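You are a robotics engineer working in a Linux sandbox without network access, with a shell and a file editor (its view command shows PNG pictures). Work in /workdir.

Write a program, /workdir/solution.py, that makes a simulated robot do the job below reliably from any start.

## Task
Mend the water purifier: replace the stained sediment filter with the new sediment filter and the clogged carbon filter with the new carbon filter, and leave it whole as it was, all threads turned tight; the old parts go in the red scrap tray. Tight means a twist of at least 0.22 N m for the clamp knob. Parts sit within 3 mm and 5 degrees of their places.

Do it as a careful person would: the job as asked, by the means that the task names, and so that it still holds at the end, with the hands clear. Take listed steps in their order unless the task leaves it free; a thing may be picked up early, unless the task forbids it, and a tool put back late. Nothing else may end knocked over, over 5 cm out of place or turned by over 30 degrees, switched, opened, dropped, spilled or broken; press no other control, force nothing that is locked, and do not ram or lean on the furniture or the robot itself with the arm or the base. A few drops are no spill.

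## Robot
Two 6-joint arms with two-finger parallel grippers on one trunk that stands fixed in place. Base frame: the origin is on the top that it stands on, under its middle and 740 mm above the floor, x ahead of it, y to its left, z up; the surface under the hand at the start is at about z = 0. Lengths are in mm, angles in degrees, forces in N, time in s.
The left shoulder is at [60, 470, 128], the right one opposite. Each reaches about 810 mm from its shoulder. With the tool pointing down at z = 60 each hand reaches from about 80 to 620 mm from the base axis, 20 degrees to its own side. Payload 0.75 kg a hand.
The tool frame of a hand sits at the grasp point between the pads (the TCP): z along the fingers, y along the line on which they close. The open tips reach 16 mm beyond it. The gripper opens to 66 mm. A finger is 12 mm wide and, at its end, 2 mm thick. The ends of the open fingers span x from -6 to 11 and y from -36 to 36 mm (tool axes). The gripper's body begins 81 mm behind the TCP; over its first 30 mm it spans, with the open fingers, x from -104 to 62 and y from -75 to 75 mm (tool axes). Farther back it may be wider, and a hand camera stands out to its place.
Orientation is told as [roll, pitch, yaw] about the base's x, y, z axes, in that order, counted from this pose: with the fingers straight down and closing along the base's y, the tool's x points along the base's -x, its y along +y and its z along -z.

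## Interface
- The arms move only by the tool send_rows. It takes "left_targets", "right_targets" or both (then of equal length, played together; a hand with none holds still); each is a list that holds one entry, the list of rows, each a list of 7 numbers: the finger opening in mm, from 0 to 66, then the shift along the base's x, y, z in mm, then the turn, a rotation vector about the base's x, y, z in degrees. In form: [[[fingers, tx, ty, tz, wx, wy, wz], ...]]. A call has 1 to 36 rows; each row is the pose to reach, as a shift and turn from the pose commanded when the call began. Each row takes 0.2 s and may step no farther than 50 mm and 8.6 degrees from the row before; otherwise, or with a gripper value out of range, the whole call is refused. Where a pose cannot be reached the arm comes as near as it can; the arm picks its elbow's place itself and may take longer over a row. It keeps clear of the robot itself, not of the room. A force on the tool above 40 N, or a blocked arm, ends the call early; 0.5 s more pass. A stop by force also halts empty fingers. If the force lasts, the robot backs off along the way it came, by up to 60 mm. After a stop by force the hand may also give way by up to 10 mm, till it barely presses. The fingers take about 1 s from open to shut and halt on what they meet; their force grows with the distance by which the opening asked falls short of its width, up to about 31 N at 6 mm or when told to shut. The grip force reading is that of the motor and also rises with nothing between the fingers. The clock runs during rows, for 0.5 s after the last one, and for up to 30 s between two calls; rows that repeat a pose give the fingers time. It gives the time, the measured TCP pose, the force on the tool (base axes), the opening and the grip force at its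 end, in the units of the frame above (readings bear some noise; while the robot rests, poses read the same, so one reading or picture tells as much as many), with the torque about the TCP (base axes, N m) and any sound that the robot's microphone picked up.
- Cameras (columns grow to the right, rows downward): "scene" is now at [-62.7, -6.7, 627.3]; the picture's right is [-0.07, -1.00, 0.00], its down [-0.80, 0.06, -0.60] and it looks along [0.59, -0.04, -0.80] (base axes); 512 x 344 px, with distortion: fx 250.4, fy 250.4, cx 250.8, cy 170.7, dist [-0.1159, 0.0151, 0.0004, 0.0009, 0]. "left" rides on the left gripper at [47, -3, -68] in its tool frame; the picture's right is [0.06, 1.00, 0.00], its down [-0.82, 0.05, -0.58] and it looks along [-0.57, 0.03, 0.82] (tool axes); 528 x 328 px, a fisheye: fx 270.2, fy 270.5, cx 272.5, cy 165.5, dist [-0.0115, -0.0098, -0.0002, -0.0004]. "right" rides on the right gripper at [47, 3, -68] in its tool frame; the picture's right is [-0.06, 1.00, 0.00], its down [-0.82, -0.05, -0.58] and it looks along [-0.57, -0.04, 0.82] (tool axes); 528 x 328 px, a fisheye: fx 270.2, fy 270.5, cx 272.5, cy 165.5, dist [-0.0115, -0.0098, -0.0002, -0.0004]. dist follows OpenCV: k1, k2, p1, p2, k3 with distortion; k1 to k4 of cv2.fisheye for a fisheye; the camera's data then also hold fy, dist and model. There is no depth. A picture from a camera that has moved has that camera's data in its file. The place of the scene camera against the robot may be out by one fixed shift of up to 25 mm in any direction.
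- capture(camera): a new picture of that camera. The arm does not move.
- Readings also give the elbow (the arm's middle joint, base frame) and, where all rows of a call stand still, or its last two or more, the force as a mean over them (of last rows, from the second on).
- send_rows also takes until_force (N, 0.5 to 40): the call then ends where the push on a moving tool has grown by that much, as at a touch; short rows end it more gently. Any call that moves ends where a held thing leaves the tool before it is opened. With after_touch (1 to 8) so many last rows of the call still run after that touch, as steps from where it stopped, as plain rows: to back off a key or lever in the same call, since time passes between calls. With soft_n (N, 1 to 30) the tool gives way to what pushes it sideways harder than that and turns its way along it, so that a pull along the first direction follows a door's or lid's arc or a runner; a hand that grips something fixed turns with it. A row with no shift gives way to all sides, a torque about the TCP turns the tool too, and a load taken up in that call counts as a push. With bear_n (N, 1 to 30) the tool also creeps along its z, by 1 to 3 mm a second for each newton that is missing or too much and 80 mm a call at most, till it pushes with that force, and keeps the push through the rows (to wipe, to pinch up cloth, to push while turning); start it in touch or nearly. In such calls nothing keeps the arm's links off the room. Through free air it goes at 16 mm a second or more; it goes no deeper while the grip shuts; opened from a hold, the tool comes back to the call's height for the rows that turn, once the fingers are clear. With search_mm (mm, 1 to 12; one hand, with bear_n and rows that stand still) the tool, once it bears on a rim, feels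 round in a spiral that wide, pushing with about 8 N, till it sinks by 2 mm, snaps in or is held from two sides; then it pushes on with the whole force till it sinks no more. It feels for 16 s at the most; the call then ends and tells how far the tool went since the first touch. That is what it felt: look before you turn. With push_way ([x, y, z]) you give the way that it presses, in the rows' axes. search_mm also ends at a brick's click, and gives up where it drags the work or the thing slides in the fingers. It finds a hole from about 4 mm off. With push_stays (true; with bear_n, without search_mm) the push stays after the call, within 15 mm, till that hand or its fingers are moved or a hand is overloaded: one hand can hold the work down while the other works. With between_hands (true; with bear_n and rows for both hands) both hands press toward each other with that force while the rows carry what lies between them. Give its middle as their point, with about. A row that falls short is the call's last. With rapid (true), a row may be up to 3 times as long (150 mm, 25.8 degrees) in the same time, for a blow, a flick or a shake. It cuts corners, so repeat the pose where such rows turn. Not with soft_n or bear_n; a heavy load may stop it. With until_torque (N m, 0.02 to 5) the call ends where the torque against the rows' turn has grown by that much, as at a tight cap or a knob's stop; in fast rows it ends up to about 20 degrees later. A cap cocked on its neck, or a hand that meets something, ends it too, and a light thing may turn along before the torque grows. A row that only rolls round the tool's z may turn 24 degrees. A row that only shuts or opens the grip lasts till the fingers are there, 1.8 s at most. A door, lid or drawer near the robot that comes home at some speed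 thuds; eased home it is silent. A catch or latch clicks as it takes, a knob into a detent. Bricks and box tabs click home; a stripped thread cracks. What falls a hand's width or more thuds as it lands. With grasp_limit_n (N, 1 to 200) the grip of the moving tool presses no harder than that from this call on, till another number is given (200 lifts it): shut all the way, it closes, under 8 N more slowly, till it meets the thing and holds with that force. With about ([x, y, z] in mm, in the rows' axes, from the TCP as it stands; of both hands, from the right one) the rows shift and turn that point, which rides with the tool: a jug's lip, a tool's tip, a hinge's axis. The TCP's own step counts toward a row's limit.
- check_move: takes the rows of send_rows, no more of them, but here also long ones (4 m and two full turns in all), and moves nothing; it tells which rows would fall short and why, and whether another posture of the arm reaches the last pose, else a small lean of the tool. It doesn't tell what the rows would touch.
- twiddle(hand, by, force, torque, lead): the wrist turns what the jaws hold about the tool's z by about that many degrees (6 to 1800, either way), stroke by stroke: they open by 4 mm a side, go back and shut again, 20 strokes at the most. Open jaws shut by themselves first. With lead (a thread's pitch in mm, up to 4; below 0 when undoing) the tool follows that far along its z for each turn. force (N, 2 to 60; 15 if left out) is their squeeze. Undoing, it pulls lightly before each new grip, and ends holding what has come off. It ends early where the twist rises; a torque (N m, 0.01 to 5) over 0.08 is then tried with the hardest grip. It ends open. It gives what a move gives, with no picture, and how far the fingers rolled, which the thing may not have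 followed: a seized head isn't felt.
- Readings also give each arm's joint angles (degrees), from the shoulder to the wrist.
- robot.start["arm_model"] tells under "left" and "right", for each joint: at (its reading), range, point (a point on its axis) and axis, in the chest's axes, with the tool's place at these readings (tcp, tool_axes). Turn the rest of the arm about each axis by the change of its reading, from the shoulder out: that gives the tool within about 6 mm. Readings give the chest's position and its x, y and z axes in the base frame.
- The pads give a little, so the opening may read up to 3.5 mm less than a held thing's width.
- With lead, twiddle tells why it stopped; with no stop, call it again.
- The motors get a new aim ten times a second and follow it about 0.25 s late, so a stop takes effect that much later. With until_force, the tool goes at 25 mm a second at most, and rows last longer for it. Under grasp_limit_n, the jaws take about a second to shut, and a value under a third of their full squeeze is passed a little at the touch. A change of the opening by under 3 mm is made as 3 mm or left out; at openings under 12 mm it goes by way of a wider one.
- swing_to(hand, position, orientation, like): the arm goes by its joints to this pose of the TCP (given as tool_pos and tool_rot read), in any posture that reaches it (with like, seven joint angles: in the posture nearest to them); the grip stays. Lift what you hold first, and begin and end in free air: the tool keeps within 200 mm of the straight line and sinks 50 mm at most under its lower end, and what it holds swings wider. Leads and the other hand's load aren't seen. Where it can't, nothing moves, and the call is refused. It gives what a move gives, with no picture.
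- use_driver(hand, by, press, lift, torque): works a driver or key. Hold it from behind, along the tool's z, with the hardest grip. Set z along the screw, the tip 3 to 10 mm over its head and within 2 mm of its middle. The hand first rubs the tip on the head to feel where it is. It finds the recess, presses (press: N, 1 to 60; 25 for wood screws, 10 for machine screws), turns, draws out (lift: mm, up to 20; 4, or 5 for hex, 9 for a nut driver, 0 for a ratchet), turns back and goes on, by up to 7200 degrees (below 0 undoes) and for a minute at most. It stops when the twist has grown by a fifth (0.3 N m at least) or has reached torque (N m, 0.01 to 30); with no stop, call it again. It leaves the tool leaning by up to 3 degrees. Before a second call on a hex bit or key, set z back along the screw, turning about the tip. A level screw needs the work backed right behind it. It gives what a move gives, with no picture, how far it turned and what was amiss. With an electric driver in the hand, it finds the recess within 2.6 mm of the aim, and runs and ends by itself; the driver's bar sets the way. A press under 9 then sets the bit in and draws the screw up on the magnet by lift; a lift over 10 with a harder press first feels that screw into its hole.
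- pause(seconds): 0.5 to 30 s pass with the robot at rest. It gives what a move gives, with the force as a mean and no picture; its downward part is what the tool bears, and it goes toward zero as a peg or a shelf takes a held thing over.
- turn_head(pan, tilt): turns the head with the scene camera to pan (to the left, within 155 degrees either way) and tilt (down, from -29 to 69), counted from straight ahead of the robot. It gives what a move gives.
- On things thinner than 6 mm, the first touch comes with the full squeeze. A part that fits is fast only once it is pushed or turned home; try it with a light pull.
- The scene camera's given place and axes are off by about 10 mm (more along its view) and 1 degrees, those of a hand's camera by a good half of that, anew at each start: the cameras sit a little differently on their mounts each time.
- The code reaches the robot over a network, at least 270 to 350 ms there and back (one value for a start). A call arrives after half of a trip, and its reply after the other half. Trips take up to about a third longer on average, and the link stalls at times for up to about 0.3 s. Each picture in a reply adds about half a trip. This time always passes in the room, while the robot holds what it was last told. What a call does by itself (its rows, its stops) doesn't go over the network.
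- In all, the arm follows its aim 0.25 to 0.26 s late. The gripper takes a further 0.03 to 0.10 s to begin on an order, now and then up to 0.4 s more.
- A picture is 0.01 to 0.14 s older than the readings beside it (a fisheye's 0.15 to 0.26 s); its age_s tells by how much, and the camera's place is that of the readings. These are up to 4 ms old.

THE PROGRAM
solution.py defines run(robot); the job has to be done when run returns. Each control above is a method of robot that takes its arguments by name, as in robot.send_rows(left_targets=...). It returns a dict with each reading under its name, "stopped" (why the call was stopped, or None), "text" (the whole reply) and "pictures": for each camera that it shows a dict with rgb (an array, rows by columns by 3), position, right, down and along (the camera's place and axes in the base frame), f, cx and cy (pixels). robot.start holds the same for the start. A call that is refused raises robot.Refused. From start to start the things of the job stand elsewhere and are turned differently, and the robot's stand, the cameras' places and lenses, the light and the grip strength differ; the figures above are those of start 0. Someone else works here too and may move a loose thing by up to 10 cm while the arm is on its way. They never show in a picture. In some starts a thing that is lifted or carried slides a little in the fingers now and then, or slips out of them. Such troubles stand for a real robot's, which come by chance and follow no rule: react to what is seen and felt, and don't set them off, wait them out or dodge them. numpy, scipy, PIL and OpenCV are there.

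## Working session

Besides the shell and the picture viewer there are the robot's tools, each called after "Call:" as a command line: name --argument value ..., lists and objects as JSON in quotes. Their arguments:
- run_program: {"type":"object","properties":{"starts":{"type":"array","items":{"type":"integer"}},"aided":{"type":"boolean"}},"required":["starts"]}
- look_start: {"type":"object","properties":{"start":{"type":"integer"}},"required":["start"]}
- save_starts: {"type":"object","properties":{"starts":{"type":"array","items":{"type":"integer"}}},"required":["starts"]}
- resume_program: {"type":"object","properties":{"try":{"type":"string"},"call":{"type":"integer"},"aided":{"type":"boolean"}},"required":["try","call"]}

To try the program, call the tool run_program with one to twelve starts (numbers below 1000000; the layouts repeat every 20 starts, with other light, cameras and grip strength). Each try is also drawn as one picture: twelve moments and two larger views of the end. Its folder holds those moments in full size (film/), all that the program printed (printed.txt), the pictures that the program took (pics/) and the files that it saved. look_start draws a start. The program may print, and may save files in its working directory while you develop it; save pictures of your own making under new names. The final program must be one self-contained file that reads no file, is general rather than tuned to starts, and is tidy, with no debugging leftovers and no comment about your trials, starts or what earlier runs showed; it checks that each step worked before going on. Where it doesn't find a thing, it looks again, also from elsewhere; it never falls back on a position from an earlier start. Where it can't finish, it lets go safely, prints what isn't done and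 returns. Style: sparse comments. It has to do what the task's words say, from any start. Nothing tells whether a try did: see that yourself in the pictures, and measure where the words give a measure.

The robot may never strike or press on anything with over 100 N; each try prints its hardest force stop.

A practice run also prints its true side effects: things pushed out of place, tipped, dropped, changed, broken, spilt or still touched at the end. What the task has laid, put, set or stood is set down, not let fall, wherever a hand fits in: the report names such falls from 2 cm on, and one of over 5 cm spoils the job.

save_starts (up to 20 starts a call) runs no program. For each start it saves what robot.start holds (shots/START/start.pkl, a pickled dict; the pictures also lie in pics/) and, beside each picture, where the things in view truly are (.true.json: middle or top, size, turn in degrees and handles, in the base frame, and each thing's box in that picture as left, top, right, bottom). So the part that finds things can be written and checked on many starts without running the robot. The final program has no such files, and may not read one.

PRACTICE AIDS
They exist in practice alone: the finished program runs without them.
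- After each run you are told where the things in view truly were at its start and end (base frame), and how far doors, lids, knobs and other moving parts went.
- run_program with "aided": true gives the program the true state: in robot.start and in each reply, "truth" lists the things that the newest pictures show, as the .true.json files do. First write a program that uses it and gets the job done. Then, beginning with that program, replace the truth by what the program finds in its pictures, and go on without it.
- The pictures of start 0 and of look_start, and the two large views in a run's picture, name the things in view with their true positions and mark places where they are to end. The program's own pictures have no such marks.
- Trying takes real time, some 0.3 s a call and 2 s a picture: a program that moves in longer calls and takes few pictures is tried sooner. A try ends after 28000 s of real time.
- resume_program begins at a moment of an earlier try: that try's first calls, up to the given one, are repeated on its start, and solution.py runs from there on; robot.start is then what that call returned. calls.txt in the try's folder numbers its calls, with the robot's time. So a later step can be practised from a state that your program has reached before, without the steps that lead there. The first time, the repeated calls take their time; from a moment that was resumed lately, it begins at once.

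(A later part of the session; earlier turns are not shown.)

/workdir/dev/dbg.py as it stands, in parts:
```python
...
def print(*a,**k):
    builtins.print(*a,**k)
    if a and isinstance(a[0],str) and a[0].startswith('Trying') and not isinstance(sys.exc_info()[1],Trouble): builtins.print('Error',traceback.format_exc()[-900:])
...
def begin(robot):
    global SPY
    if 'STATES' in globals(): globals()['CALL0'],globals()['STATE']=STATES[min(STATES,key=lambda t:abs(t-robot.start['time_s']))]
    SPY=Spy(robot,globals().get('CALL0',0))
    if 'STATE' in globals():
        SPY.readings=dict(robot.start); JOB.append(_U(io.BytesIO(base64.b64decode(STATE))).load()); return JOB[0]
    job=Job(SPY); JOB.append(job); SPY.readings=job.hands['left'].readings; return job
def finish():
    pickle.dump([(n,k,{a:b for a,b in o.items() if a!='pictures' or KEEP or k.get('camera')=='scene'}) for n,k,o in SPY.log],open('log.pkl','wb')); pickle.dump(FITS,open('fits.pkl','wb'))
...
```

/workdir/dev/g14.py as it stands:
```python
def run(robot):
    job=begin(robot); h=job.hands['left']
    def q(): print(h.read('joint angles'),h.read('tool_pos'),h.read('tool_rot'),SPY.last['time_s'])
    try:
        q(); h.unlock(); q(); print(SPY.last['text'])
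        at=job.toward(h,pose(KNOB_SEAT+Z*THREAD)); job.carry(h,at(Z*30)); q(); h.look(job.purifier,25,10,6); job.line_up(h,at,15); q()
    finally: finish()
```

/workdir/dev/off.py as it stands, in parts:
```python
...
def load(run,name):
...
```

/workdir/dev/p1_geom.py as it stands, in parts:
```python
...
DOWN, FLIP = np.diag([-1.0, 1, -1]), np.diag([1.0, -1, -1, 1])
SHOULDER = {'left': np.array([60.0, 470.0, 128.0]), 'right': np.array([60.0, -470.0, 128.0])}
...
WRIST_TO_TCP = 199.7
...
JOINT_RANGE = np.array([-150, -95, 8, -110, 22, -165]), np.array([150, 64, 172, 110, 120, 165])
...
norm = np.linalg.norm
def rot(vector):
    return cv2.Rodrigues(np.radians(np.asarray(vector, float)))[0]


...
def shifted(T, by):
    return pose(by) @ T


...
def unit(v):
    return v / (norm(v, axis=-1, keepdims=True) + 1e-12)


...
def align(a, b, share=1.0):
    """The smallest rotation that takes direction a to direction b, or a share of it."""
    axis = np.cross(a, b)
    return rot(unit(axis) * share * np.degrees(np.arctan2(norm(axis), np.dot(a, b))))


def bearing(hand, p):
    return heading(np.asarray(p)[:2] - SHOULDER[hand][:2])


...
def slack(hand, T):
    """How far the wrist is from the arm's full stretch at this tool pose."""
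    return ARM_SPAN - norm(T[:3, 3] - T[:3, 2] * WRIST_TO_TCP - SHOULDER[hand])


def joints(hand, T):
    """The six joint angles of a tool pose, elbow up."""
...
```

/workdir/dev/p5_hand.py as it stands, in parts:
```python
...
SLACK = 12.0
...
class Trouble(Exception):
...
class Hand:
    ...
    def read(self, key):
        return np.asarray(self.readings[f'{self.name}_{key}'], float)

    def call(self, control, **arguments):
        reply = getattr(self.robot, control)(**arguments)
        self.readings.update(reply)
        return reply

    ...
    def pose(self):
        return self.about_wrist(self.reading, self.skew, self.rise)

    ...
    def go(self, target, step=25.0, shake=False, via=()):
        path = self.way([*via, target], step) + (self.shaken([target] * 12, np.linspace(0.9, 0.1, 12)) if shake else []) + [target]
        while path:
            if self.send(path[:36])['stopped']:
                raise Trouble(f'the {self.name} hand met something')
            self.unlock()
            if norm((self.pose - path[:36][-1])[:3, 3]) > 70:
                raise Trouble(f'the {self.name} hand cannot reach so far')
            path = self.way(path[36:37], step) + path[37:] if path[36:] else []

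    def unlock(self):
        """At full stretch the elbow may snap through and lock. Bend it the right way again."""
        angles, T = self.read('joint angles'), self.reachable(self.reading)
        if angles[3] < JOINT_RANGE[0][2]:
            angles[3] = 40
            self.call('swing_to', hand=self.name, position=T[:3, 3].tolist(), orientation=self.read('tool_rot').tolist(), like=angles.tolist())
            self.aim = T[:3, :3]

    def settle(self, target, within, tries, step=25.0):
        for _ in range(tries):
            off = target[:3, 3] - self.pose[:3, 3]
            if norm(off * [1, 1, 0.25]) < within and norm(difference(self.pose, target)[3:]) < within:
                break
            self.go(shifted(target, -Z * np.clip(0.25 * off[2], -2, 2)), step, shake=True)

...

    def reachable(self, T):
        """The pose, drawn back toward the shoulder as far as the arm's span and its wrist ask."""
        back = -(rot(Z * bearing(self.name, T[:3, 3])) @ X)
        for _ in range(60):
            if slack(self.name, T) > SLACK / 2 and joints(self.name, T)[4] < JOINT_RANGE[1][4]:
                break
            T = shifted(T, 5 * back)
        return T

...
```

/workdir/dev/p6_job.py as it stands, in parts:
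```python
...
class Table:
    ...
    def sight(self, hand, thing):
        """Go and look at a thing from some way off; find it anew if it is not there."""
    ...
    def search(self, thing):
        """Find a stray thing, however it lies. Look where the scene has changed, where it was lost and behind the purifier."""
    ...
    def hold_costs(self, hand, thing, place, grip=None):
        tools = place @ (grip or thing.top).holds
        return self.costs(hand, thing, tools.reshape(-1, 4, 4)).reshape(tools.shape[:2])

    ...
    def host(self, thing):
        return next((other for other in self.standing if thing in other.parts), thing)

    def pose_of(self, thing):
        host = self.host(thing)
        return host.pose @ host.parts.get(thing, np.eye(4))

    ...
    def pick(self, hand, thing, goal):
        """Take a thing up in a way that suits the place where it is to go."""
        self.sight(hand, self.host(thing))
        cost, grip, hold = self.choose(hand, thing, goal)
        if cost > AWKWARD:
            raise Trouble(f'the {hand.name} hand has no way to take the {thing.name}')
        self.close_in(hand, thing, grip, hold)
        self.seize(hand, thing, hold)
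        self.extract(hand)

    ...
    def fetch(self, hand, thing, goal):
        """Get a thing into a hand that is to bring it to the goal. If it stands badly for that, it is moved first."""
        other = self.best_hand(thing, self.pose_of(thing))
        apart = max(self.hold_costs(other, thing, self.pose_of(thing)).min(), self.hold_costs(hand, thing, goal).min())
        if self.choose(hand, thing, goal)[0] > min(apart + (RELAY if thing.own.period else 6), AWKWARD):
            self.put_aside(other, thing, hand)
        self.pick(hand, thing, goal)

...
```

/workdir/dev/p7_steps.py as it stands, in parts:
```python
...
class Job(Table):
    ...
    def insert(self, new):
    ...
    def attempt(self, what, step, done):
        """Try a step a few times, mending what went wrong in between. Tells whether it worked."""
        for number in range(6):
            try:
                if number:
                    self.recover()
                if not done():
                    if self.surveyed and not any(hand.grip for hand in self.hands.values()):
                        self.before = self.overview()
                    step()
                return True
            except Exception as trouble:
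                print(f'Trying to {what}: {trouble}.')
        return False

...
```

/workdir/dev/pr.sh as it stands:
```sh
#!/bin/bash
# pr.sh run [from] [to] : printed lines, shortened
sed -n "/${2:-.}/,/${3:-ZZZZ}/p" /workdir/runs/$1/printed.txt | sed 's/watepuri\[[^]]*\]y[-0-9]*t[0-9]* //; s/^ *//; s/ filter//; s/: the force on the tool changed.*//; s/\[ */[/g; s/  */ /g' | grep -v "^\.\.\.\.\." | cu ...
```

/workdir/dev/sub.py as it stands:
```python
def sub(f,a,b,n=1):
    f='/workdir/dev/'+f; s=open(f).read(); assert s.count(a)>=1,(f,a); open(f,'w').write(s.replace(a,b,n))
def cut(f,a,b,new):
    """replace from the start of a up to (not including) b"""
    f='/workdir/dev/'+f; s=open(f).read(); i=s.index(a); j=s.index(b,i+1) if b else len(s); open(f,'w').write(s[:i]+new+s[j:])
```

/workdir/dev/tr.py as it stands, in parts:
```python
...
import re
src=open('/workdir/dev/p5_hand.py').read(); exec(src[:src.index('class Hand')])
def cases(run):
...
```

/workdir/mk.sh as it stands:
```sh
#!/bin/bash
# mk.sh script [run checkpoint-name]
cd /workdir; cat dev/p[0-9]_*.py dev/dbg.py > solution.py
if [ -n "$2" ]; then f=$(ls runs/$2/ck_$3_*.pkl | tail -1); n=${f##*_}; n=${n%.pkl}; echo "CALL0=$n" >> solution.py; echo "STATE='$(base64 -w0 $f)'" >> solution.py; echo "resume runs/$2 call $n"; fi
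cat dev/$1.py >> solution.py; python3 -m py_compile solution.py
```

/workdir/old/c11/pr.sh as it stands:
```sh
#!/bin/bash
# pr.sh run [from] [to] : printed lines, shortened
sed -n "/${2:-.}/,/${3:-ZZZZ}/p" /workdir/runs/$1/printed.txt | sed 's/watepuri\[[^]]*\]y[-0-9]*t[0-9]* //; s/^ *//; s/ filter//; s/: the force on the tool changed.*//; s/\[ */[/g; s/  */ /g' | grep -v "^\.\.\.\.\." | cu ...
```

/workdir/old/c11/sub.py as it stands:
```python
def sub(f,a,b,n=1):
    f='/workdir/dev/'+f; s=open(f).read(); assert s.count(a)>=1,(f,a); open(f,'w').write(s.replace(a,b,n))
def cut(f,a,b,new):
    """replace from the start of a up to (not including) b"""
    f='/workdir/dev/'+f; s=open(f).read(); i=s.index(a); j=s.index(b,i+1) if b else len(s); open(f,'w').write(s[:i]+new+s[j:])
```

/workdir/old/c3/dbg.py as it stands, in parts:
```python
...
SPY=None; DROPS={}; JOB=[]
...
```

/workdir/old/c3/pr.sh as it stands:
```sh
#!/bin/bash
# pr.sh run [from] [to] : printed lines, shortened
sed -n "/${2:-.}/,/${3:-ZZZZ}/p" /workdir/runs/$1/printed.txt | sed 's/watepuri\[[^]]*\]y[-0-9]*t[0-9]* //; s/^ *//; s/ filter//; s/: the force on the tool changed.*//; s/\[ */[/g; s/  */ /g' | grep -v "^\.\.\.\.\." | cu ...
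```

```bash
cd /workdir; head -c 1200 runs/088_start115/printed.txt; cat runs/088_start115/calls.txt | tail -26 | cut -c1-260 | head -8; python3 - <<'E'
import pickle,numpy as np,glob
for f in sorted(glob.glob('/workdir/dev/p[01]_*.py')): exec(open(f).read())
np.set_printoptions(precision=1,suppress=True,linewidth=200)
L=pickle.load(open('runs/088_start115/log.pkl','rb'))
print(L[0][0],L[0][1]); o=L[0][2]
T0=pose(o['left_tool_pos'],Rotation.from_euler('xyz',o['left_tool_rot'],degrees=True).as_matrix()@DOWN); print(slack('left',T0),joints('left',T0))
E
```

```text
[ 52.9  56.    0.    1.2  24.7 116.9  56.1] [329.7 -10.5 224. ] [-18.5  12.4 -11.2] 980.0
[ 52.9  56.4   0.    1.2  24.7 117.7  56.2] [329.2  -8.1 219.3] [-17.5  13.2 -11.1] 981.3
time_s: 981.3
left_tool_pos: [329.2, -8.1, 219.3]
left_tool_rot: [-17.5, 13.2, -11.1]
left_contact_force: [-0.9, 1.1, 1.0]
left_torque: [-0.06, 0.04, 0.06]
left_gripper_width: 32.4
left_grasp_force: 33.0
left_joint angles: [52.9, 56.4, 0.0, 1.2, 24.7, 117.7, 56.2]
left_elbow: [231.1, 244.4, 244.1]
right_tool_pos: [250.4, -403.6, 308.3]
right_tool_rot: [-0.9, -0.4, 20.5]
right_contact_force: [-0.1, -0.5, -0.3]
right_torque: [-0.03, -0.02, -0.04]
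right_gripper_width: 64.0
right_grasp_force: 0.1
right_joint angles: [20.2, -27.8, 0.0, 101.0, -1.0, 106.4, -0.6]
right_elbow: [-22.0, -499.9, 421.0]
chest position: [-0.0, 0.1, 128.1]
chest axes: [[1.0, 0.0, 0.0], [0.0, 1.0, 0.0], [0.0, 0.0, 1.0]]
head pan, tilt: [-0.1, 62.1]
    carry #352 t986 left [356.4  22.5 204.4] z [-28.  -17.4 -46.8] q6 101.3 F [-1.2  2.   1.3] Tz 0.04 w 32.4
[ 44.5  60.    0.    1.2  43.1 120.5 101.3] [351.6  19.  212.2] [ 2.1 37.2 35.5] 986.0
      look #353 l purifier ok q0.99 c1.00 2.1s [346.5  19.9] y-112.3 d [ 0.1 -0.4] skew [ 1.9 -0348 971.1 s capture
349 980.0 s send_rows
350 981.3 s swing_to
351 984.8 s send_rows
352 986.0 s swing_to
353 986.3 s capture
354 992.4 s send_rows
355 993.7 s swing_to
swing_to {'hand': 'left', 'position': [327.2527014659877, -6.139870427909133, 224.0], 'orientation': [-18.5, 12.4, -11.2], 'like': [52.9, 56.0, 0.0, 40.0, 24.7, 116.9, 56.1]}
2.5887536882230506 [-52.9  46.3  21.8 -22.9 108.2 -51.8]
```

```bash
cd /workdir; python3 - <<'E'
exec(open('dev/sub.py').read())
cut('p5_hand.py',"    def unlock(self):","    def settle(self",'''    def unlock(self):
        """At full stretch the elbow may snap through and lock. Bend it the right way again."""
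        angles = self.read('joint angles')
        if angles[3] < JOINT_RANGE[0][2]:
            T, bent = self.reachable(self.reading, SLACK), angles + [0, -18, 0, 36, 0, -18, 0]
            self.call('swing_to', hand=self.name, position=T[:3, 3].tolist(), orientation=self.read('tool_rot').tolist(), like=bent.tolist())
            self.aim = T[:3, :3]

''')
sub('p5_hand.py',"def reachable(self, T):","def reachable(self, T, spare=SLACK / 2):")
sub('p5_hand.py',"if slack(self.name, T) > SLACK / 2 and","if slack(self.name, T) > spare and")
E
./mk.sh g14 085_start115 ry
```

```text
resume runs/085_start115 call 349
```

Call:
resume_program --try "runs/085_start115" --call 349 --aided true

```text
start 115: the program ran to its end; ended at 1032 s after 24 calls; force stops 0; side effects: wp knob is still touched; picture: runs/089_start115/film.png
truly, at the start (base frame, mm): water purifier middle [329.0, 0.0, 83.0], turned -116.0 degrees; new sediment filter middle [395.0, 278.0, 54.0], turned -104.0 degrees; new carbon filter middle [378.0, 208.0, 54.0], turned -104.0 degrees; membrane filter middle [359.0, -26.0, 76.0], turned -116.0 degrees; purifier cover middle [341.0, 25.0, 164.0], turned -116.0 degrees; stained sediment filter middle [324.0, 76.0, 76.0], turned -116.0 degrees; clogged carbon filter middle [291.0, 8.0, 76.0], turned -116.0 degrees; scrap top [382.0, -377.0, 4.0], turned -83.0 degrees; purple spares tray middle [386.0, 243.0, 7.0], turned -104.0 degrees; purifier leaflet middle [597.0, -116.0, 133.0], turned -85.0 degrees; red scrap tray middle [382.0, -377.0, 15.0], turned -83.0 degrees
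truly, at the end (base frame, mm): water purifier middle [329.0, 0.0, 83.0], turned -116.0 degrees; new sediment filter middle [324.0, 76.0, 76.0], turned -109.0 degrees; new carbon filter middle [291.0, 8.0, 76.0], turned -124.0 degrees; membrane filter middle [359.0, -26.0, 76.0], turned -116.0 degrees; filter head middle [341.0, 25.0, 136.0], turned -117.0 degrees; purifier cover middle [20.0, -232.0, 39.0], turned -77.0 degrees; clamp knob middle [347.0, 29.0, 177.0], turned 6.0 degrees; stained sediment filter middle [410.0, -340.0, 54.0], turned -175.0 degrees; clogged carbon filter middle [360.0, -407.0, 54.0], turned -172.0 degrees; scrap top [382.0, -377.0, 4.0], turned -83.0 degrees; purple spares tray middle [386.0, 243.0, 7.0], turned -104.0 degrees; purifier leaflet middle [597.0, -116.0, 133.0], turned -85.0 degrees; red scrap tray middle [382.0, -377.0, 15.0], turned -83.0 degrees
13.9 -11.2] 981.1
time_s: 981.1
left_tool_pos: [326.2, -2.8, 222.1]
left_tool_rot: [-16.4, 13.9, -11.2]
left_contact_force: [-1.0, 1.1, 1.0]
left_torque: [-0.05, 0.04, 0.05]
left_gripper_width: 32.4
left_grasp_force: 33.0
left_joint angles: [52.9, 56.1, 0.0, 1.2, 24.8, 119.3, 56.6]
left_elbow: [230.1, 245.4, 246.1]
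right_tool_pos: [250.4, -403.6, 308.3]
right_tool_rot: [-0.9, -0.4, 20.5]
right_contact_force: [-0.1, -0.5, -0.3]
right_torque: [-0.03, -0.02, -0.04]
right_gripper_width: 64.0
right_grasp_force: 0.1
right_joint angles: [20.2, -27.8, 0.0, 101.0, -1.0, 106.4, -0.6]
right_elbow: [-22.0, -499.9, 421.0]
chest position: [-0.0, 0.1, 128.1]
chest axes: [[1.0, 0.0, 0.0], [0.0, 1.0, 0.0], [0.0, 0.0, 1.0]]
head pan, tilt: [-0.1, 62.1]
    carry #352 t986 left [353.7  28.3 204.4] z [-29.3 -16.  -46.6] q6 102.2 F [-0.9  1.5  1.3] Tz -0.02 w 32.4
[ 44.3  60.1   0.    1.2  44.  122.3 102.2] [349.   24.8 212.2] [ 4.5 37.5 36.4] 985.8
      look #353 l purifier ok q0.98 c1.00 2.1s [346.9  19.8] y-112.3 d [ 0.5 -0.6] skew [ 1.8 -0.7] rise -3.4 watepuri[329, 0, 83]y-116t0 filthead[341, 25, 136]y-117t0 clamknob[340, 27, 197]y6t3
      inspect #358 clamp knob ok [-2.9  0.2 21.8] axis [33.4 -0.4] at [356.8  25.7 166.2] y-39.9 clamknob[352, 30, 178]y7t5
      look #358 l purifier ok q0.94 c1.00 0.5s [346.8  18.7] y-112.2 d [-0.1 -1.1] skew [ 1.7 -0.6] rise -3.6 watepuri[329, 0, 83]y-116t0 filthead[341, 25, 136]y-117t0 clamknob[352, 30, 178]y7t5
      inspect #363 clamp knob ok [-3.1  0.3 21.3] axis [34.3 -0.5] at [354.8  24.8 165.5] y-40.2 clamknob[350, 29, 177]y7t5
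      look #363 l purifier ok q0.99 c1.00 0.4s [346.5  18.4] y-112.3 d [-0.4 -0.3] skew [ 1.6 -0.6] rise -3.7 watepuri[329, 0, 83]y-116t0 filthead[341, 25, 136]y-117t0 clamknob[350, 29, 177]y7t5
      inspect #368 clamp knob ok [-2.9  0.3 21.6] axis [33.5 -0.5] at [352.8  22.6 165.4] y-40.5 clamknob[348, 27, 177]y6t5
      look #368 l purifier ok q0.98 c1.00 0.5s [346.4  18.2] y-112.3 d [-0.  -0.2] skew [ 1.6 -0.7] rise -3.9 watepuri[329, 0, 83]y-116t0 filthead[341, 25, 136]y-117t0 clamknob[348, 27, 177]y6t5
      inspect #373 clamp knob ok [-2.9  0.3 21.7] axis [33.3 -0.7] at [351.2  24.1 165.3] y-40.7 clamknob[347, 29, 177]y6t5
      look #373 l purifier ok q0.98 c1.00 0.4s [346.7  18.5] y-112.3 d [0.2 0.3] skew [ 1.6 -0.7] rise -3.6 watepuri[329, 0, 83]y-116t0 filthead[341, 25, 136]y-117t0 clamknob[347, 29, 177]y6t5
[ 43.8  62.    0.    1.4  42.9 122.3 101.6] [356.5  26.3 191.9] [ 6.8 37.  38.2] 1031.8
```

```bash
cd /workdir; grep -av '^[a-z]*[_ ][a-z_, ]*:' runs/089_start115/printed.txt | cut -c1-200
```

```text
[ 52.9  56.    0.    1.2  24.7 116.9  56.1] [329.7 -10.5 224. ] [-18.5  12.4 -11.2] 980.0
[ 52.9  56.1   0.    1.2  24.8 119.3  56.6] [326.2  -2.8 222.1] [-16.4  13.9 -11.2] 981.1
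    carry #352 t986 left [353.7  28.3 204.4] z [-29.3 -16.  -46.6] q6 102.2 F [-0.9  1.5  1.3] Tz -0.02 w 32.4
[ 44.3  60.1   0.    1.2  44.  122.3 102.2] [349.   24.8 212.2] [ 4.5 37.5 36.4] 985.8
      look #353 l purifier ok q0.98 c1.00 2.1s [346.9  19.8] y-112.3 d [ 0.5 -0.6] skew [ 1.8 -0.7] rise -3.4 watepuri[329, 0, 83]y-116t0 filthead[341, 25, 136]y-117t0 clamknob[340, 27, 197]y6t3
      inspect #358 clamp knob ok [-2.9  0.2 21.8] axis [33.4 -0.4] at [356.8  25.7 166.2] y-39.9 clamknob[352, 30, 178]y7t5
      look #358 l purifier ok q0.94 c1.00 0.5s [346.8  18.7] y-112.2 d [-0.1 -1.1] skew [ 1.7 -0.6] rise -3.6 watepuri[329, 0, 83]y-116t0 filthead[341, 25, 136]y-117t0 clamknob[352, 30, 178]y7t5
      inspect #363 clamp knob ok [-3.1  0.3 21.3] axis [34.3 -0.5] at [354.8  24.8 165.5] y-40.2 clamknob[350, 29, 177]y7t5
      look #363 l purifier ok q0.99 c1.00 0.4s [346.5  18.4] y-112.3 d [-0.4 -0.3] skew [ 1.6 -0.6] rise -3.7 watepuri[329, 0, 83]y-116t0 filthead[341, 25, 136]y-117t0 clamknob[350, 29, 177]y7t5
      inspect #368 clamp knob ok [-2.9  0.3 21.6] axis [33.5 -0.5] at [352.8  22.6 165.4] y-40.5 clamknob[348, 27, 177]y6t5
      look #368 l purifier ok q0.98 c1.00 0.5s [346.4  18.2] y-112.3 d [-0.  -0.2] skew [ 1.6 -0.7] rise -3.9 watepuri[329, 0, 83]y-116t0 filthead[341, 25, 136]y-117t0 clamknob[348, 27, 177]y6t5
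      inspect #373 clamp knob ok [-2.9  0.3 21.7] axis [33.3 -0.7] at [351.2  24.1 165.3] y-40.7 clamknob[347, 29, 177]y6t5
      look #373 l purifier ok q0.98 c1.00 0.4s [346.7  18.5] y-112.3 d [0.2 0.3] skew [ 1.6 -0.7] rise -3.6 watepuri[329, 0, 83]y-116t0 filthead[341, 25, 136]y-117t0 clamknob[347, 29, 177]y6t5
[ 43.8  62.    0.    1.4  42.9 122.3 101.6] [356.5  26.3 191.9] [ 6.8 37.  38.2] 1031.8
```

```bash
cd /workdir; python3 - <<'E'
exec(open('dev/sub.py').read())
cut('p5_hand.py',"    def unlock(self):","    def settle(self",'''    def unlock(self):
        """At full stretch the elbow may snap through and lock. Bend it the right way again by drawing the wrist in."""
        angles, T = self.read('joint angles'), self.reading
        if angles[3] < JOINT_RANGE[0][2]:
            aim = align(T[:3, 2], unit(T[:3, 3] - SHOULDER[self.name]), 0.15) @ T[:3, :3]
            self.call('swing_to', hand=self.name, position=T[:3, 3].tolist(), like=(angles + [0, -25, 0, 50, 0, -40, 0]).tolist(),
                      orientation=Rotation.from_matrix(aim @ DOWN).as_euler('xyz', degrees=True).tolist())
            self.aim = aim

''')
sub('p5_hand.py',"def reachable(self, T, spare=SLACK / 2):","def reachable(self, T):")
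sub('p5_hand.py',"if slack(self.name, T) > spare and","if slack(self.name, T) > SLACK / 2 and")
E
sed -i "s/; print(SPY.last\['text'\])//; s/; job.line_up(h,at,15); q()//" dev/g14.py; echo "        print('.'*2500)" >> dev/g14.py; sed -i 's/    finally: finish()/    finally:\n        finish()/' dev/g14.py; ./mk.sh g14 085_start115 ry
```

```text
resume runs/085_start115 call 349
```

Call:
resume_program --try "runs/085_start115" --call 349 --aided true

```text
start 115: the program ran to its end; ended at 987 s after 4 calls; force stops 0; side effects: wp knob is still touched; picture: runs/090_start115/film.png
truly, at the start (base frame, mm): water purifier middle [329.0, 0.0, 83.0], turned -116.0 degrees; new sediment filter middle [395.0, 278.0, 54.0], turned -104.0 degrees; new carbon filter middle [378.0, 208.0, 54.0], turned -104.0 degrees; membrane filter middle [359.0, -26.0, 76.0], turned -116.0 degrees; purifier cover middle [341.0, 25.0, 164.0], turned -116.0 degrees; stained sediment filter middle [324.0, 76.0, 76.0], turned -116.0 degrees; clogged carbon filter middle [291.0, 8.0, 76.0], turned -116.0 degrees; scrap top [382.0, -377.0, 4.0], turned -83.0 degrees; purple spares tray middle [386.0, 243.0, 7.0], turned -104.0 degrees; purifier leaflet middle [597.0, -116.0, 133.0], turned -85.0 degrees; red scrap tray middle [382.0, -377.0, 15.0], turned -83.0 degrees
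truly, at the end (base frame, mm): water purifier middle [329.0, 0.0, 83.0], turned -116.0 degrees; new sediment filter middle [324.0, 76.0, 76.0], turned -109.0 degrees; new carbon filter middle [291.0, 8.0, 76.0], turned -124.0 degrees; membrane filter middle [359.0, -26.0, 76.0], turned -116.0 degrees; filter head middle [341.0, 25.0, 136.0], turned -117.0 degrees; purifier cover middle [20.0, -232.0, 39.0], turned -77.0 degrees; clamp knob middle [354.0, 10.0, 200.0], turned 7.0 degrees; stained sediment filter middle [410.0, -340.0, 54.0], turned -175.0 degrees; clogged carbon filter middle [360.0, -407.0, 54.0], turned -172.0 degrees; scrap top [382.0, -377.0, 4.0], turned -83.0 degrees; purifier leaflet middle [597.0, -116.0, 133.0], turned -85.0 degrees; purple spares tray middle [386.0, 243.0, 7.0], turned -104.0 degrees; red scrap tray middle [382.0, -377.0, 15.0], turned -83.0 degrees
..................................................................................................................................................................................................................................................................................................................................................................................................................................................................................................................................................................................................................................................................................................................................................................................................................................................................................................................................................................................................................................................................................................................................................................................................................................................................................................................................................................................................................................................................................................................................................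.................................................................................................................................................................................................................................................................................................................................................................................................................................................................................................................................................................................................................................................................................................................................................................................................................................................................................................................................................................................................................................................
```

```bash
cd /workdir; grep -av '^[a-z]*[_ ][a-z_, ]*:' runs/090_start115/printed.txt | cut -c1-200
```

```text
[ 52.9  56.    0.    1.2  24.7 116.9  56.1] [329.7 -10.5 224. ] [-18.5  12.4 -11.2] 980.0
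[ 52.8  56.    0.    1.2  25.2 113.   56.7] [335.2 -22.3 226.2] [-21.7  10.9 -10.2] 981.4
    carry #352 t986 left [367.4  13.3 208.2] z [-25.7 -21.3 -46.6] q6 98.7 F [-1.7  2.1  0.9] Tz -0.11 w 32.4
[ 43.9  59.7   0.    1.2  42.8 116.5  98.7] [362.7   9.8 216. ] [-4.2 37.5 32.7] 986.0
      look #353 l purifier ok q0.93 c1.00 1.9s [347.   19.6] y-112.4 d [ 0.6 -0.8] skew [ 2.2 -0.8] rise -3.5 watepuri[329, 0, 83]y-116t0 filthead[341, 25, 136]y-117t0 clamknob[354, 10, 200]y7t4
........................................................................................................................................................................................................
```

```bash
cd /workdir; cat > dev/g14.py <<'E'
def run(robot):
    job=begin(robot); h=job.hands['left']
    def q(t=''): print(t,h.read('joint angles'),h.read('tool_pos'),h.read('tool_rot'),SPY.last['time_s'],[l[:150] for l in SPY.last['text'].split('\n') if 'reach' in l])
    def rows(v,n): h.call('send_rows',left_targets=[[[0,*(v*min((i+1)/3,1)),0,0,0] for i in range(n)]])
    try:
        q(); T=h.reading; out=unit(T[:3,3]-T[:3,2]*WRIST_TO_TCP-SHOULDER['left'])
        for k in range(3):
            rows(out*30,6); q('out')
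        rows(out*0,10); q('wait')
        rows(-out*30,6); q('in')
        rows(-out*30,6); q('in')
        rows(-out*30,6); q('in')
    finally:
        finish(); print('.'*2500)
E
./mk.sh g14 085_start115 ry
```

```text
resume runs/085_start115 call 349
```

Call:
resume_program --try "runs/085_start115" --call 349 --aided true

```text
start 115: the program ran to its end; ended at 993 s after 7 calls; force stops 0; side effects: wp knob is still touched; picture: runs/091_start115/film.png
truly, at the start (base frame, mm): water purifier middle [329.0, 0.0, 83.0], turned -116.0 degrees; new sediment filter middle [395.0, 278.0, 54.0], turned -104.0 degrees; new carbon filter middle [378.0, 208.0, 54.0], turned -104.0 degrees; membrane filter middle [359.0, -26.0, 76.0], turned -116.0 degrees; purifier cover middle [341.0, 25.0, 164.0], turned -116.0 degrees; stained sediment filter middle [324.0, 76.0, 76.0], turned -116.0 degrees; clogged carbon filter middle [291.0, 8.0, 76.0], turned -116.0 degrees; scrap top [382.0, -377.0, 4.0], turned -83.0 degrees; purple spares tray middle [386.0, 243.0, 7.0], turned -104.0 degrees; purifier leaflet middle [597.0, -116.0, 133.0], turned -85.0 degrees; red scrap tray middle [382.0, -377.0, 15.0], turned -83.0 degrees
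truly, at the end (base frame, mm): water purifier middle [329.0, 0.0, 83.0], turned -116.0 degrees; new sediment filter middle [324.0, 76.0, 76.0], turned -109.0 degrees; new carbon filter middle [291.0, 8.0, 76.0], turned -124.0 degrees; membrane filter middle [359.0, -26.0, 76.0], turned -116.0 degrees; mineral filter middle [392.0, 43.0, 76.0], turned -116.0 degrees; filter head middle [341.0, 25.0, 136.0], turned -117.0 degrees; purifier cover middle [20.0, -232.0, 39.0], turned -77.0 degrees; clamp knob middle [326.0, -3.0, 220.0], turned -28.0 degrees; stained sediment filter middle [410.0, -340.0, 54.0], turned -175.0 degrees; clogged carbon filter middle [360.0, -407.0, 54.0], turned -172.0 degrees; scrap top [382.0, -377.0, 4.0], turned -83.0 degrees; purifier leaflet middle [597.0, -116.0, 133.0], turned -85.0 degrees; red scrap tray middle [382.0, -377.0, 15.0], turned -83.0 degrees; purple spares tray middle [386.0, 243.0, 7.0], turned -104.0 degrees
..............................................................................................................................................................................................................................................................................................................................................................................................................................................................................................................................................................................................................................................................................................................................................................................................................................................................................................................................................................................................................................................................................................................................................................................................................................................................................................................................................................................................................................................................................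.....................................................................................................................................................................................................................................................................................................................................................................................................................................................................................................................................................................................................................................................................................................................................................................................................................................................................................................................................................................................................................................................................................................................
```

```bash
cd /workdir; grep -av '^[a-z]*[_ ][a-z_, ]*:' runs/091_start115/printed.txt | cut -c1-270
```

```text
 [ 52.9  56.    0.    1.2  24.7 116.9  56.1] [329.7 -10.5 224. ] [-18.5  12.4 -11.2] 980.0 []
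out [ 52.4  52.5   0.    6.1  25.3 112.5  56.8] [334.8 -15.3 237. ] [-21.2  11.7  -9.3] 981.7 ['left hand out of reach, approached as far as the arm can: row 3 (row 3: joint 3 at its end (1 is at the shoulder); short by 13.0 mm and 0.0 degrees)']
out [ 52.3  52.7   0.    7.1  25.2 111.7  56.8] [336.4 -17.4 231.2] [-21.   12.1  -9. ] 982.7 ['left hand out of reach, approached as far as the arm can: row 1 (row 1: the arm is stretched; short by 8.0 mm and 0.0 degrees)']
out [ 52.3  52.7   0.    7.2  25.2 111.6  56.8] [336.5 -17.4 231.2] [-21.   12.1  -8.9] 983.7 ['left hand out of reach, approached as far as the arm can: row 1 (row 1: the arm is stretched; short by 10.0 mm and 0.0 degrees)']
wait [ 52.3  52.6   0.    7.2  25.2 111.6  56.7] [336.8 -17.1 231.4] [-21.   12.1  -8.9] 986.5 []
in [ 52.3  54.3   0.    2.1  25.5 116.5  57.8] [331.5  -6.7 237.3] [-19.5  12.6  -9.6] 988.5 []
in [ 52.3  54.3   0.    2.   25.6 116.5  57.8] [331.6  -6.7 237.3] [-19.6  12.6  -9.6] 990.5 []
in [ 52.3  54.3   0.    2.   25.6 116.5  57.8] [331.7  -6.7 237.3] [-19.6  12.6  -9.6] 992.5 []
..............................................................................................................................................................................................................................................................................
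```

```bash
cd /workdir; cat > dev/g14.py <<'E'
def run(robot):
    job=begin(robot); h=job.hands['left']
    def q(t=''): print(t,h.read('joint angles'),h.read('tool_pos'),h.read('tool_rot'),SPY.last['time_s'],[l[:250] for l in SPY.last['text'].split('\n') if ':' not in l[:26] or 'swing' in l])
    try:
        q(); T=h.reading
        for d in (40,80,130):
            P=shifted(T,Z*20-rot(Z*bearing('left',T[:3,3]))@X*d); j=joints('left',P); like=np.insert(j*[-1,1,1,-1,1,-1],2,0); print(P[:3,3],like)
            h.call('swing_to',hand='left',position=P[:3,3].tolist(),orientation=Rotation.from_matrix(P[:3,:3]@DOWN).as_euler('xyz',degrees=True).tolist(),like=like.tolist()); q(d)
    finally:
        finish(); print('.'*2500)
E
./mk.sh g14 085_start115 ry
```

```text
resume runs/085_start115 call 349
```

Call:
resume_program --try "runs/085_start115" --call 349 --aided true

```text
start 115: the program ran to its end; ended at 984 s after 3 calls; force stops 0; side effects: wp knob is still touched; picture: runs/092_start115/film.png
truly, at the start (base frame, mm): water purifier middle [329.0, 0.0, 83.0], turned -116.0 degrees; new sediment filter middle [395.0, 278.0, 54.0], turned -104.0 degrees; new carbon filter middle [378.0, 208.0, 54.0], turned -104.0 degrees; membrane filter middle [359.0, -26.0, 76.0], turned -116.0 degrees; purifier cover middle [341.0, 25.0, 164.0], turned -116.0 degrees; stained sediment filter middle [324.0, 76.0, 76.0], turned -116.0 degrees; clogged carbon filter middle [291.0, 8.0, 76.0], turned -116.0 degrees; scrap top [382.0, -377.0, 4.0], turned -83.0 degrees; purple spares tray middle [386.0, 243.0, 7.0], turned -104.0 degrees; purifier leaflet middle [597.0, -116.0, 133.0], turned -85.0 degrees; red scrap tray middle [382.0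, -377.0, 15.0], turned -83.0 degrees
truly, at the end (base frame, mm): water purifier middle [329.0, 0.0, 83.0], turned -116.0 degrees; new sediment filter middle [324.0, 76.0, 76.0], turned -109.0 degrees; new carbon filter middle [291.0, 8.0, 76.0], turned -124.0 degrees; membrane filter middle [359.0, -26.0, 76.0], turned -116.0 degrees; mineral filter middle [392.0, 43.0, 76.0], turned -116.0 degrees; filter head middle [341.0, 25.0, 136.0], turned -117.0 degrees; purifier cover middle [20.0, -232.0, 39.0], turned -77.0 degrees; clamp knob middle [314.0, 15.0, 211.0], turned -33.0 degrees; stained sediment filter middle [410.0, -340.0, 54.0], turned -175.0 degrees; clogged carbon filter middle [360.0, -407.0, 54.0], turned -172.0 degrees; scrap top [382.0, -377.0, 4.0], turned -83.0 degrees; purple spares tray middle [386.0, 243.0, 7.0], turned -104.0 degrees; red scrap tray middle [382.0, -377.0, 15.0], turned -83.0 degrees; purifier leaflet middle [597.0, -116.0, 133.0], turned -85.0 degrees
........................................................................................................................................................................................................................................................................................................................................................................................................................................................................................................................................................................................................................................................................................................................................................................................................................................................................................................................................................................................................................................................................................................................................................................................................................................................................................................................................................................................................................................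...........................................................................................................................................................................................................................................................................................................................................................................................................................................................................................................................................................................................................................................................................................................................................................................................................................................................................................................................................................................................................................................................................................................................................................
```

```bash
cd /workdir; grep -av '^[a-z]*[_ ][a-z_, ]*:' runs/092_start115/printed.txt | cut -c1-270
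```

```text
 [ 52.9  56.    0.    1.2  24.7 116.9  56.1] [329.7 -10.5 224. ] [-18.5  12.4 -11.2] 980.0 ["left joints allow a turn about the tool's z of: [220.0, -120.0]"]
[310.1  24.4 244. ] [52.3 30.5  0.  45.5 22.2 99.8 47.8]
40 [ 52.8  55.6   0.    1.3  25.5 121.3  57.7] [321.5   3.8 226.7] [-15.3  15.3 -10.9] 981.2 []
[290.5  59.3 244. ] [51.6 19.8  0.  62.8 22.  94.  44.6]
80 [ 52.8  55.4   0.    1.3  25.6 122.9  57.7] [319.2   8.8 227.7] [-14.2  16.1 -11.1] 982.5 []
[266.1 102.9 244. ] [50.5  9.   0.  78.3 22.  90.  41.8]
130 [ 52.8  55.4   0.    1.4  25.6 122.9  57.7] [319.2   8.9 227.9] [-14.2  16.1 -11.1] 983.8 []
..............................................................................................................................................................................................................................................................................
```

```bash
cd /workdir; grep -a -l 'arm was blocked' runs/*/printed.txt | tr '\n' ' '; echo; ls runs/*/log.pkl | wc -l; cat > /tmp/q3.py <<'E'
import pickle,numpy as np,glob
n=0
for f in sorted(glob.glob('runs/0[3-7]*/log.pkl')):
    try: L=pickle.load(open(f,'rb'))
    except Exception: continue
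    Q=[]; n+=len(L)
    for i,(k0,k,o) in enumerate(L):
        if k0=='send_rows':
            h='left' if 'left_targets' in k else 'right'; q=o[h+'_joint angles']
            if q[3]<11.5: Q.append('%d:%.0f'%(i+1,q[3]))
    if Q: print(f.split('/')[1],' '.join(Q)[:200])
print(n)
E
python3 /tmp/q3.py
```

```text
runs/085_start115/printed.txt 
207
059_start63 838:11
059_start65 47:11 50:11 144:11
075_start85 123:11
39054
```

```bash
cd /workdir; python3 - <<'E'
exec(open('dev/sub.py').read())
cut('p5_hand.py',"    def unlock(self):","    def settle(self",'')
sub('p5_hand.py',"            self.unlock()\n","")
sub('p6_job.py',"""        self.sight(hand, self.host(thing))
        cost, grip""","""        expected = self.pose_of(thing)
        self.sight(hand, self.host(thing))
        if not thing.astray and norm((self.pose_of(thing) - expected)[:3, 3]) > 45:
            raise Trouble(f'the {thing.name} has been moved')
        cost, grip""")
sub('p7_steps.py',"for number in range(6):","for number in range(8):")
E
diff <(cat old/c11/p5_hand.py) dev/p5_hand.py; ./mk.sh g13 085_start115 rx
python3 - <<'E'
import re,glob,numpy as np
# distribution of first-sight corrections
D=[]
for f in glob.glob('runs/0[78]*/printed.txt'):
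    for l in open(f,errors='ignore'):
        m=re.search(r'look #(\d+) . (.*?) ok .* d \[ *(-?[\d.]+) +(-?[\d.]+) *\] skew',l)
        if m: D.append((round(np.hypot(float(m[3]),float(m[4]))),m[2],f.split('/')[1],m[1]))
D.sort(reverse=True); print(len(D),D[:25])
E
```

```text
201,203c201,211
<         picture = Picture(self.robot.capture(camera=self.name)['pictures'][self.name])
<         self.mount, share = find_fingers(picture, inv(picture.pose) @ self.reading, self.width)
<         return share
---
>         """Find how the camera sits against the fingers; before another background, if they are hard to see."""
>         fits = []
>         for _ in range(4):
>             picture = Picture(self.robot.capture(camera=self.name)['pictures'][self.name])
>             fits.append(find_fingers(picture, inv(picture.pose) @ self.reading, self.width))
>             self.mount, share = max(fits, key=lambda fit: fit[1])
>             if share > 0.86:
>                 return
>             self.go(self.pose @ pose(R=rot(Z * 20 * self.side)))
>         if share < 0.75:
>             raise Trouble(f'the {self.name} camera cannot make out its fingers')
resume runs/085_start115 call 321
4424 [(86, 'clamp knob', '081_start113', '361'), (79, 'purifier', '081_start110', '30'), (73, 'clamp knob', '079_start106', '321'), (68, 'cover', '085_start122', '420'), (65, 'cover', '075_start88', '408'), (53, 'purifier', '081_start110', '89'), (40, 'purifier', '079_start107', '60'), (35, 'purifier', '081_start117', '7'), (34, 'stained sediment filter', '078_start91', '446'), (32, 'purifier', '078_start93', '7'), (32, 'purifier', '075_start89', '7'), (32, 'cover', '085_start122', '423'), (31, 'purifier', '074_start84', '7'), (30, 'purifier', '085_start124', '7'), (30, 'purifier', '078_start91', '7'),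 (30, 'purifier', '074_start82', '7'), (29, 'scrap tray', '081_start118', '149'), (29, 'purifier', '085_start125', '7'), (29, 'purifier', '085_start119', '7'), (29, 'purifier', '085_start110', '7'), (29, 'purifier', '079_start107', '7'), (28, 'purifier', '081_start109', '131'), (28, 'purifier', '079_start105', '7'), (27, 'purifier', '081_start109', '17'), (26, 'purifier', '081_start109', '7')]
```

Call:
resume_program --try "runs/085_start115" --call 321 --aided true

```text
start 115: the program ran to its end; ended at 1046 s after 52 calls; force stops 0; side effects: none; picture: runs/093_start115/film.png
truly, at the start (base frame, mm): water purifier middle [329.0, 0.0, 83.0], turned -116.0 degrees; new sediment filter middle [395.0, 278.0, 54.0], turned -104.0 degrees; new carbon filter middle [378.0, 208.0, 54.0], turned -104.0 degrees; membrane filter middle [359.0, -26.0, 76.0], turned -116.0 degrees; purifier cover middle [341.0, 25.0, 164.0], turned -116.0 degrees; stained sediment filter middle [324.0, 76.0, 76.0], turned -116.0 degrees; clogged carbon filter middle [291.0, 8.0, 76.0], turned -116.0 degrees; scrap top [382.0, -377.0, 4.0], turned -83.0 degrees; purple spares tray middle [386.0, 243.0, 7.0], turned -104.0 degrees; purifier leaflet middle [597.0, -116.0, 133.0], turned -85.0 degrees; red scrap tray middle [382.0, -377.0, 15.0], turned -83.0 degrees
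truly, at the end (base frame, mm): water purifier middle [329.0, 0.0, 83.0], turned -116.0 degrees; new sediment filter middle [324.0, 76.0, 76.0], turned -109.0 degrees; new carbon filter middle [291.0, 8.0, 76.0], turned -124.0 degrees; membrane filter middle [359.0, -26.0, 76.0], turned -116.0 degrees; filter head middle [341.0, 25.0, 136.0], turned -117.0 degrees; purifier cover middle [20.0, -232.0, 39.0], turned -77.0 degrees; clamp knob middle [341.0, 25.0, 170.0], turned 11.0 degrees; stained sediment filter middle [410.0, -340.0, 54.0], turned -175.0 degrees; clogged carbon filter middle [360.0, -407.0, 54.0], turned -172.0 degrees; scrap top [382.0, -377.0, 4.0], turned -83.0 degrees; red scrap tray middle [382.0, -377.0, 15.0], turned -83.0 degrees; purple spares tray middle [386.0, 243.0, 7.0], turned -104.0 degrees; blue shorts middle [511.0, 478.0, 34.0], its own corners (two of the hem, then the upper outer ends) [[521.0, 524.0, 1.0], [392.0, 515.0, 1.0], [393.0, 411.0, 6.0], [541.0, 385.0, 2.0]], the middle of its top edge [435.0, 458.0, 1.0], 18% lying open
............................................................................................................................................................................................................................................................................................................................................................................................................................................................................................................................................................................................................................................................................................................................................................................................................................................................................................................................................................................................................................................................................................................................................................................................................................................................................................................................................................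.......................................................................................................................................................................................................................................................................................................................................................................................................................................................................................................................................................................................................................................................................................................................................................................................................................................................................................................................................................................................................................................................................................................................................................................................................................................
```

```bash
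cd /workdir; W=170 dev/pr.sh 093_start115 | grep -v '^$' | grep -v 'look\|inspect'
```

```text
choose left clamp knob cost 8 spin 5 lean 0 0.9s
spot #329 clamp knob ok q0.91 c1.00 0.6s [249.2 -68.2 0. ] y120 clamknob[245, -71, 11]y177t0
Trying to put the clamp knob back: the clamp knob has been moved.
== trouble done at call 332, t=927
== recovered done at call 336, t=938
choose left clamp knob cost 35 spin -82 lean 36 0.8s
choose left clamp knob cost 36 spin -82 lean 36 0.7s
close_in #348 t974 left [234.7 -71.7 17.9] z [32.6 9.1 -46.2] q6 -74.9 F [0.4 2. -2.3] Tz -0.03 w 54.0
seize #349 t976 left [234.6 -71.1 18.7] z [32.6 9.3 -46.2] q6 -75.0 F [0.4 7.6 -0.7] Tz -0.02 w 32.4
lift #350 t978 left [235. -71.9 34.6] z [32.7 9.8 -46.1] q6 -76.9 F [0.1 -2.3 -2.9] Tz 0.06 w 32.4
carry #353 t991 left [351.6 40. 207.5] z [-26.7 -20.6 -46.3] q6 85.2 F [-5. 4.7 -2.8] Tz -0.01 w 32.4
bear 5.6 #367 t1030 left [355.1 26.4 182.4] z [-27. -22.5 -45.3] q6 84.8 F [7.3 -5.5 6.5] Tz -0.02 w 32.4
bear -1.4 #368 t1035 left [355. 28.1 175.2] z [-26.8 -23. -45.1] q6 83.1 F [-0.8 2.1 5.8] Tz 0.07 w 32.4
== s10 done at call 369, t=1036
ALL DONE
```

```bash
cd /workdir; python3 - <<'E'
import re,glob,numpy as np,collections
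D=collections.defaultdict(list)
for f in glob.glob('runs/079*/printed.txt')+glob.glob('runs/08[15]*/printed.txt'):
    step=0;t=False
    for l in open(f,errors='ignore'):
        m=re.match(r'== s(\d+)',l)
        if m: step=int(m[1])+1;t=False
        if l.startswith('Trying'): t=True
        m=re.search(r'choose (\w+) (.*?) cost (\d+) spin (-?\d+) lean (\d+)',l)
        if m and not t: D[step,m[2]].append([int(m[3]),abs(int(m[4])),int(m[5])])
for k in sorted(D): print(k,len(D[k]),*[np.percentile(np.array(D[k])[:,i],[0,50,80,95,100]).round() for i in range(3)])
E
```

```text
(1, 'cover') 31 [ 7. 14. 17. 20. 20.] [ 1.  6. 25. 32. 33.] [ 4. 20. 24. 28. 28.]
(3, 'filter head') 30 [ 7.  8.  9. 10. 10.] [ 0.  4.  7. 11. 13.] [0. 0. 0. 2. 4.]
(5, 'stained sediment filter') 74 [ 0.  8. 10. 24. 26.] [ 0. 19. 68. 78. 80.] [ 0.  4.  8. 21. 28.]
(6, 'new sediment filter') 62 [  1.   4.   5.   7. 343.] [ 0. 18. 30. 44. 56.] [ 0.  4.  4.  4. 52.]
(7, 'clogged carbon filter') 60 [10. 12. 12. 13. 13.] [ 1. 24. 33. 43. 44.] [0. 0. 0. 4. 8.]
(8, 'new carbon filter') 73 [  0.  10.  13. 151. 186.] [ 0.  5.  7.  8. 12.] [ 0.  0.  6. 52. 52.]
(9, 'filter head') 60 [0. 2. 3. 7. 7.] [ 3.  9. 20. 23. 24.] [ 0.  0.  5. 16. 16.]
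(10, 'clamp knob') 60 [ 6.  7.  8. 10. 11.] [ 1.  5. 25. 50. 58.] [0. 0. 4. 8. 8.]
(12, 'cover') 127 [ 2. 12. 19. 21. 30.] [ 3. 12. 23. 41. 66.] [ 0. 28. 40. 40. 52.]
```

```bash
cd /workdir; python3 - <<'E'
exec(open('dev/sub.py').read())
sub('p6_job.py',"""        apart = max(self.hold_costs(other, thing, self.pose_of(thing)).min(), self.hold_costs(hand, thing, goal).min())
""","""        there = self.hold_costs(hand, thing, goal).min()
        apart = np.clip(self.hold_costs(other, thing, self.pose_of(thing)).min(), there, there + 18)
""")
E
./mk.sh g13 085_start115 rx; python3 - <<'E'
import re,glob,numpy as np
E
ls runs/085_start115 | head -40; cat runs/085_start115/*.txt | grep -a -i 'truly' | head -3 | cut -c1-200
```

```text
resume runs/085_start115 call 321
calls.txt
check_309.pkl
check_511.pkl
ck_recovered_321.pkl
ck_recovered_372.pkl
ck_rx_321.pkl
ck_ry_349.pkl
ck_s0_13.pkl
ck_s10_394.pkl
ck_s11_465.pkl
ck_s12_511.pkl
ck_s1_37.pkl
ck_s2_99.pkl
ck_s3_121.pkl
ck_s4_126.pkl
ck_s5_175.pkl
ck_s6_207.pkl
ck_s7_231.pkl
ck_s8_259.pkl
ck_s9_309.pkl
ck_trouble_315.pkl
ck_trouble_355.pkl
ck_trouble_357.pkl
film
film.png
fits.pkl
log.pkl
pics
printed.txt
solution.py
```

Call:
resume_program --try "runs/085_start115" --call 321 --aided true

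```text
start 115: the program ran to its end; ended at 1074 s after 67 calls; force stops 0; side effects: none; picture: runs/094_start115/film.png
truly, at the start (base frame, mm): water purifier middle [329.0, 0.0, 83.0], turned -116.0 degrees; new sediment filter middle [395.0, 278.0, 54.0], turned -104.0 degrees; new carbon filter middle [378.0, 208.0, 54.0], turned -104.0 degrees; membrane filter middle [359.0, -26.0, 76.0], turned -116.0 degrees; purifier cover middle [341.0, 25.0, 164.0], turned -116.0 degrees; stained sediment filter middle [324.0, 76.0, 76.0], turned -116.0 degrees; clogged carbon filter middle [291.0, 8.0, 76.0], turned -116.0 degrees; scrap top [382.0, -377.0, 4.0], turned -83.0 degrees; purple spares tray middle [386.0, 243.0, 7.0], turned -104.0 degrees; purifier leaflet middle [597.0, -116.0, 133.0], turned -85.0 degrees; red scrap tray middle [382.0, -377.0, 15.0], turned -83.0 degrees
truly, at the end (base frame, mm): water purifier middle [329.0, 0.0, 83.0], turned -116.0 degrees; new sediment filter middle [324.0, 76.0, 76.0], turned -109.0 degrees; new carbon filter middle [291.0, 8.0, 76.0], turned -124.0 degrees; membrane filter middle [359.0, -26.0, 76.0], turned -116.0 degrees; filter head middle [341.0, 25.0, 136.0], turned -117.0 degrees; purifier cover middle [20.0, -232.0, 39.0], turned -77.0 degrees; clamp knob middle [341.0, 25.0, 170.0], turned -64.0 degrees; stained sediment filter middle [410.0, -340.0, 54.0], turned -175.0 degrees; clogged carbon filter middle [360.0, -407.0, 54.0], turned -172.0 degrees; scrap top [382.0, -377.0, 4.0], turned -83.0 degrees; red scrap tray middle [382.0, -377.0, 15.0], turned -83.0 degrees; purple spares tray middle [386.0, 243.0, 7.0], turned -104.0 degrees; blue shorts middle [511.0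, 478.0, 34.0], its own corners (two of the hem, then the upper outer ends) [[521.0, 524.0, 1.0], [392.0, 515.0, 1.0], [393.0, 411.0, 6.0], [541.0, 385.0, 2.0]], the middle of its top edge [435.0, 458.0, 1.0], 18% lying open
...............................................................................................................................................................................................................................................................................................................................................................................................................................................................................................................................................................................................................................................................................................................................................................................................................................................................................................................................................................................................................................................................................................................................................................................................................................................................................................................................................................................................................................................................................................................................................................................................................................................................................................................................................................................................................................................................................................................................................................................................................................................................................................................................................................................................................................................................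....................................................................................................................................................................................................................................................................................................................................
```

```bash
cd /workdir; W=170 dev/pr.sh 094_start115 | grep -v '^$' | grep -v 'look\|inspect'
```

```text
choose left clamp knob cost 8 spin 5 lean 0 0.7s
spot #329 clamp knob ok q0.91 c1.00 0.7s [249.2 -68.2 0. ] y120 clamknob[245, -71, 11]y177t0
Trying to put the clamp knob back: the clamp knob has been moved.
== trouble done at call 332, t=926
== recovered done at call 336, t=938
choose left clamp knob cost 36 spin -82 lean 36 0.9s
choose left clamp knob cost 35 spin -82 lean 36 0.8s
close_in #350 t982 left [235.7 -70.5 19.6] z [32.4 9.4 -46.3] q6 -75.3 F [1.2 0.1 0.3] Tz -0.03 w 54.0
seize #351 t984 left [235.5 -69.6 17.6] z [32.5 9.6 -46.2] q6 -75.2 F [-1.5 10.2 0. ] Tz 0.00 w 32.4
lift #352 t986 left [235.4 -67.4 29.8] z [32.5 10.5 -46. ] q6 -76.8 F [0.2 -0.3 -3.7] Tz 0.00 w 32.4
carry #353 t994 left [23.4 216.5 67.1] z [-1.5 32.2 -47.3] q6 1.7 F [-0.1 -3.9 -2.7] Tz -0.10 w 32.4
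bear 10.6 #356 t1000 left [17.7 215.1 27.4] z [-1.2 31.7 -47.7] q6 2.5 F [0.4 -1. 2.1] Tz 0.04 w 32.4
bear 3.5 #357 t1002 left [18. 215.3 20.3] z [-1.2 31.7 -47.7] q6 2.5 F [0. -0.2 2.2] Tz 0.03 w 32.4
bear -0.9 #358 t1004 left [17.9 215.3 15.9] z [-1.2 31.7 -47.7] q6 2.5 F [0.6 -1.4 8.3] Tz 0.02 w 32.4
bear -0.9 #359 t1006 left [17.9 215.6 15.9] z [-1.2 31.7 -47.7] q6 2.5 F [0.1 -2.1 7.3] Tz 0.02 w 32.4
choose left clamp knob cost 8 spin -7 lean 4 0.9s
close_in #375 t1040 left [20.8 222.2 24.3] z [-1.3 -4.5 -57.1] q6 -8.7 F [-0.1 -0.5 -2.1] Tz -0.06 w 54.0
seize #376 t1043 left [20.7 222.6 24.5] z [-1.4 -4.3 -57.1] q6 -8.7 F [0.2 1.1 -0.1] Tz 0.02 w 34.6
lift #377 t1045 left [20.8 224.2 44.2] z [-1.2 -3.7 -57.2] q6 -8.6 F [-0.3 0. -4.2] Tz -0.04 w 34.6
carry #379 t1051 left [340.2 27.5 213.6] z [1.9 -2.4 -57.2] q6 5.5 F [-6.9 11.1 -6.1] Tz -0.03 w 34.6
bear -1.2 #384 t1064 left [339.6 33.8 186.6] z [2.4 -2.4 -57.2] q6 5.6 F [6.2 -8.8 6.9] Tz 0.01 w 34.6
== s10 done at call 385, t=1066
ALL DONE
```

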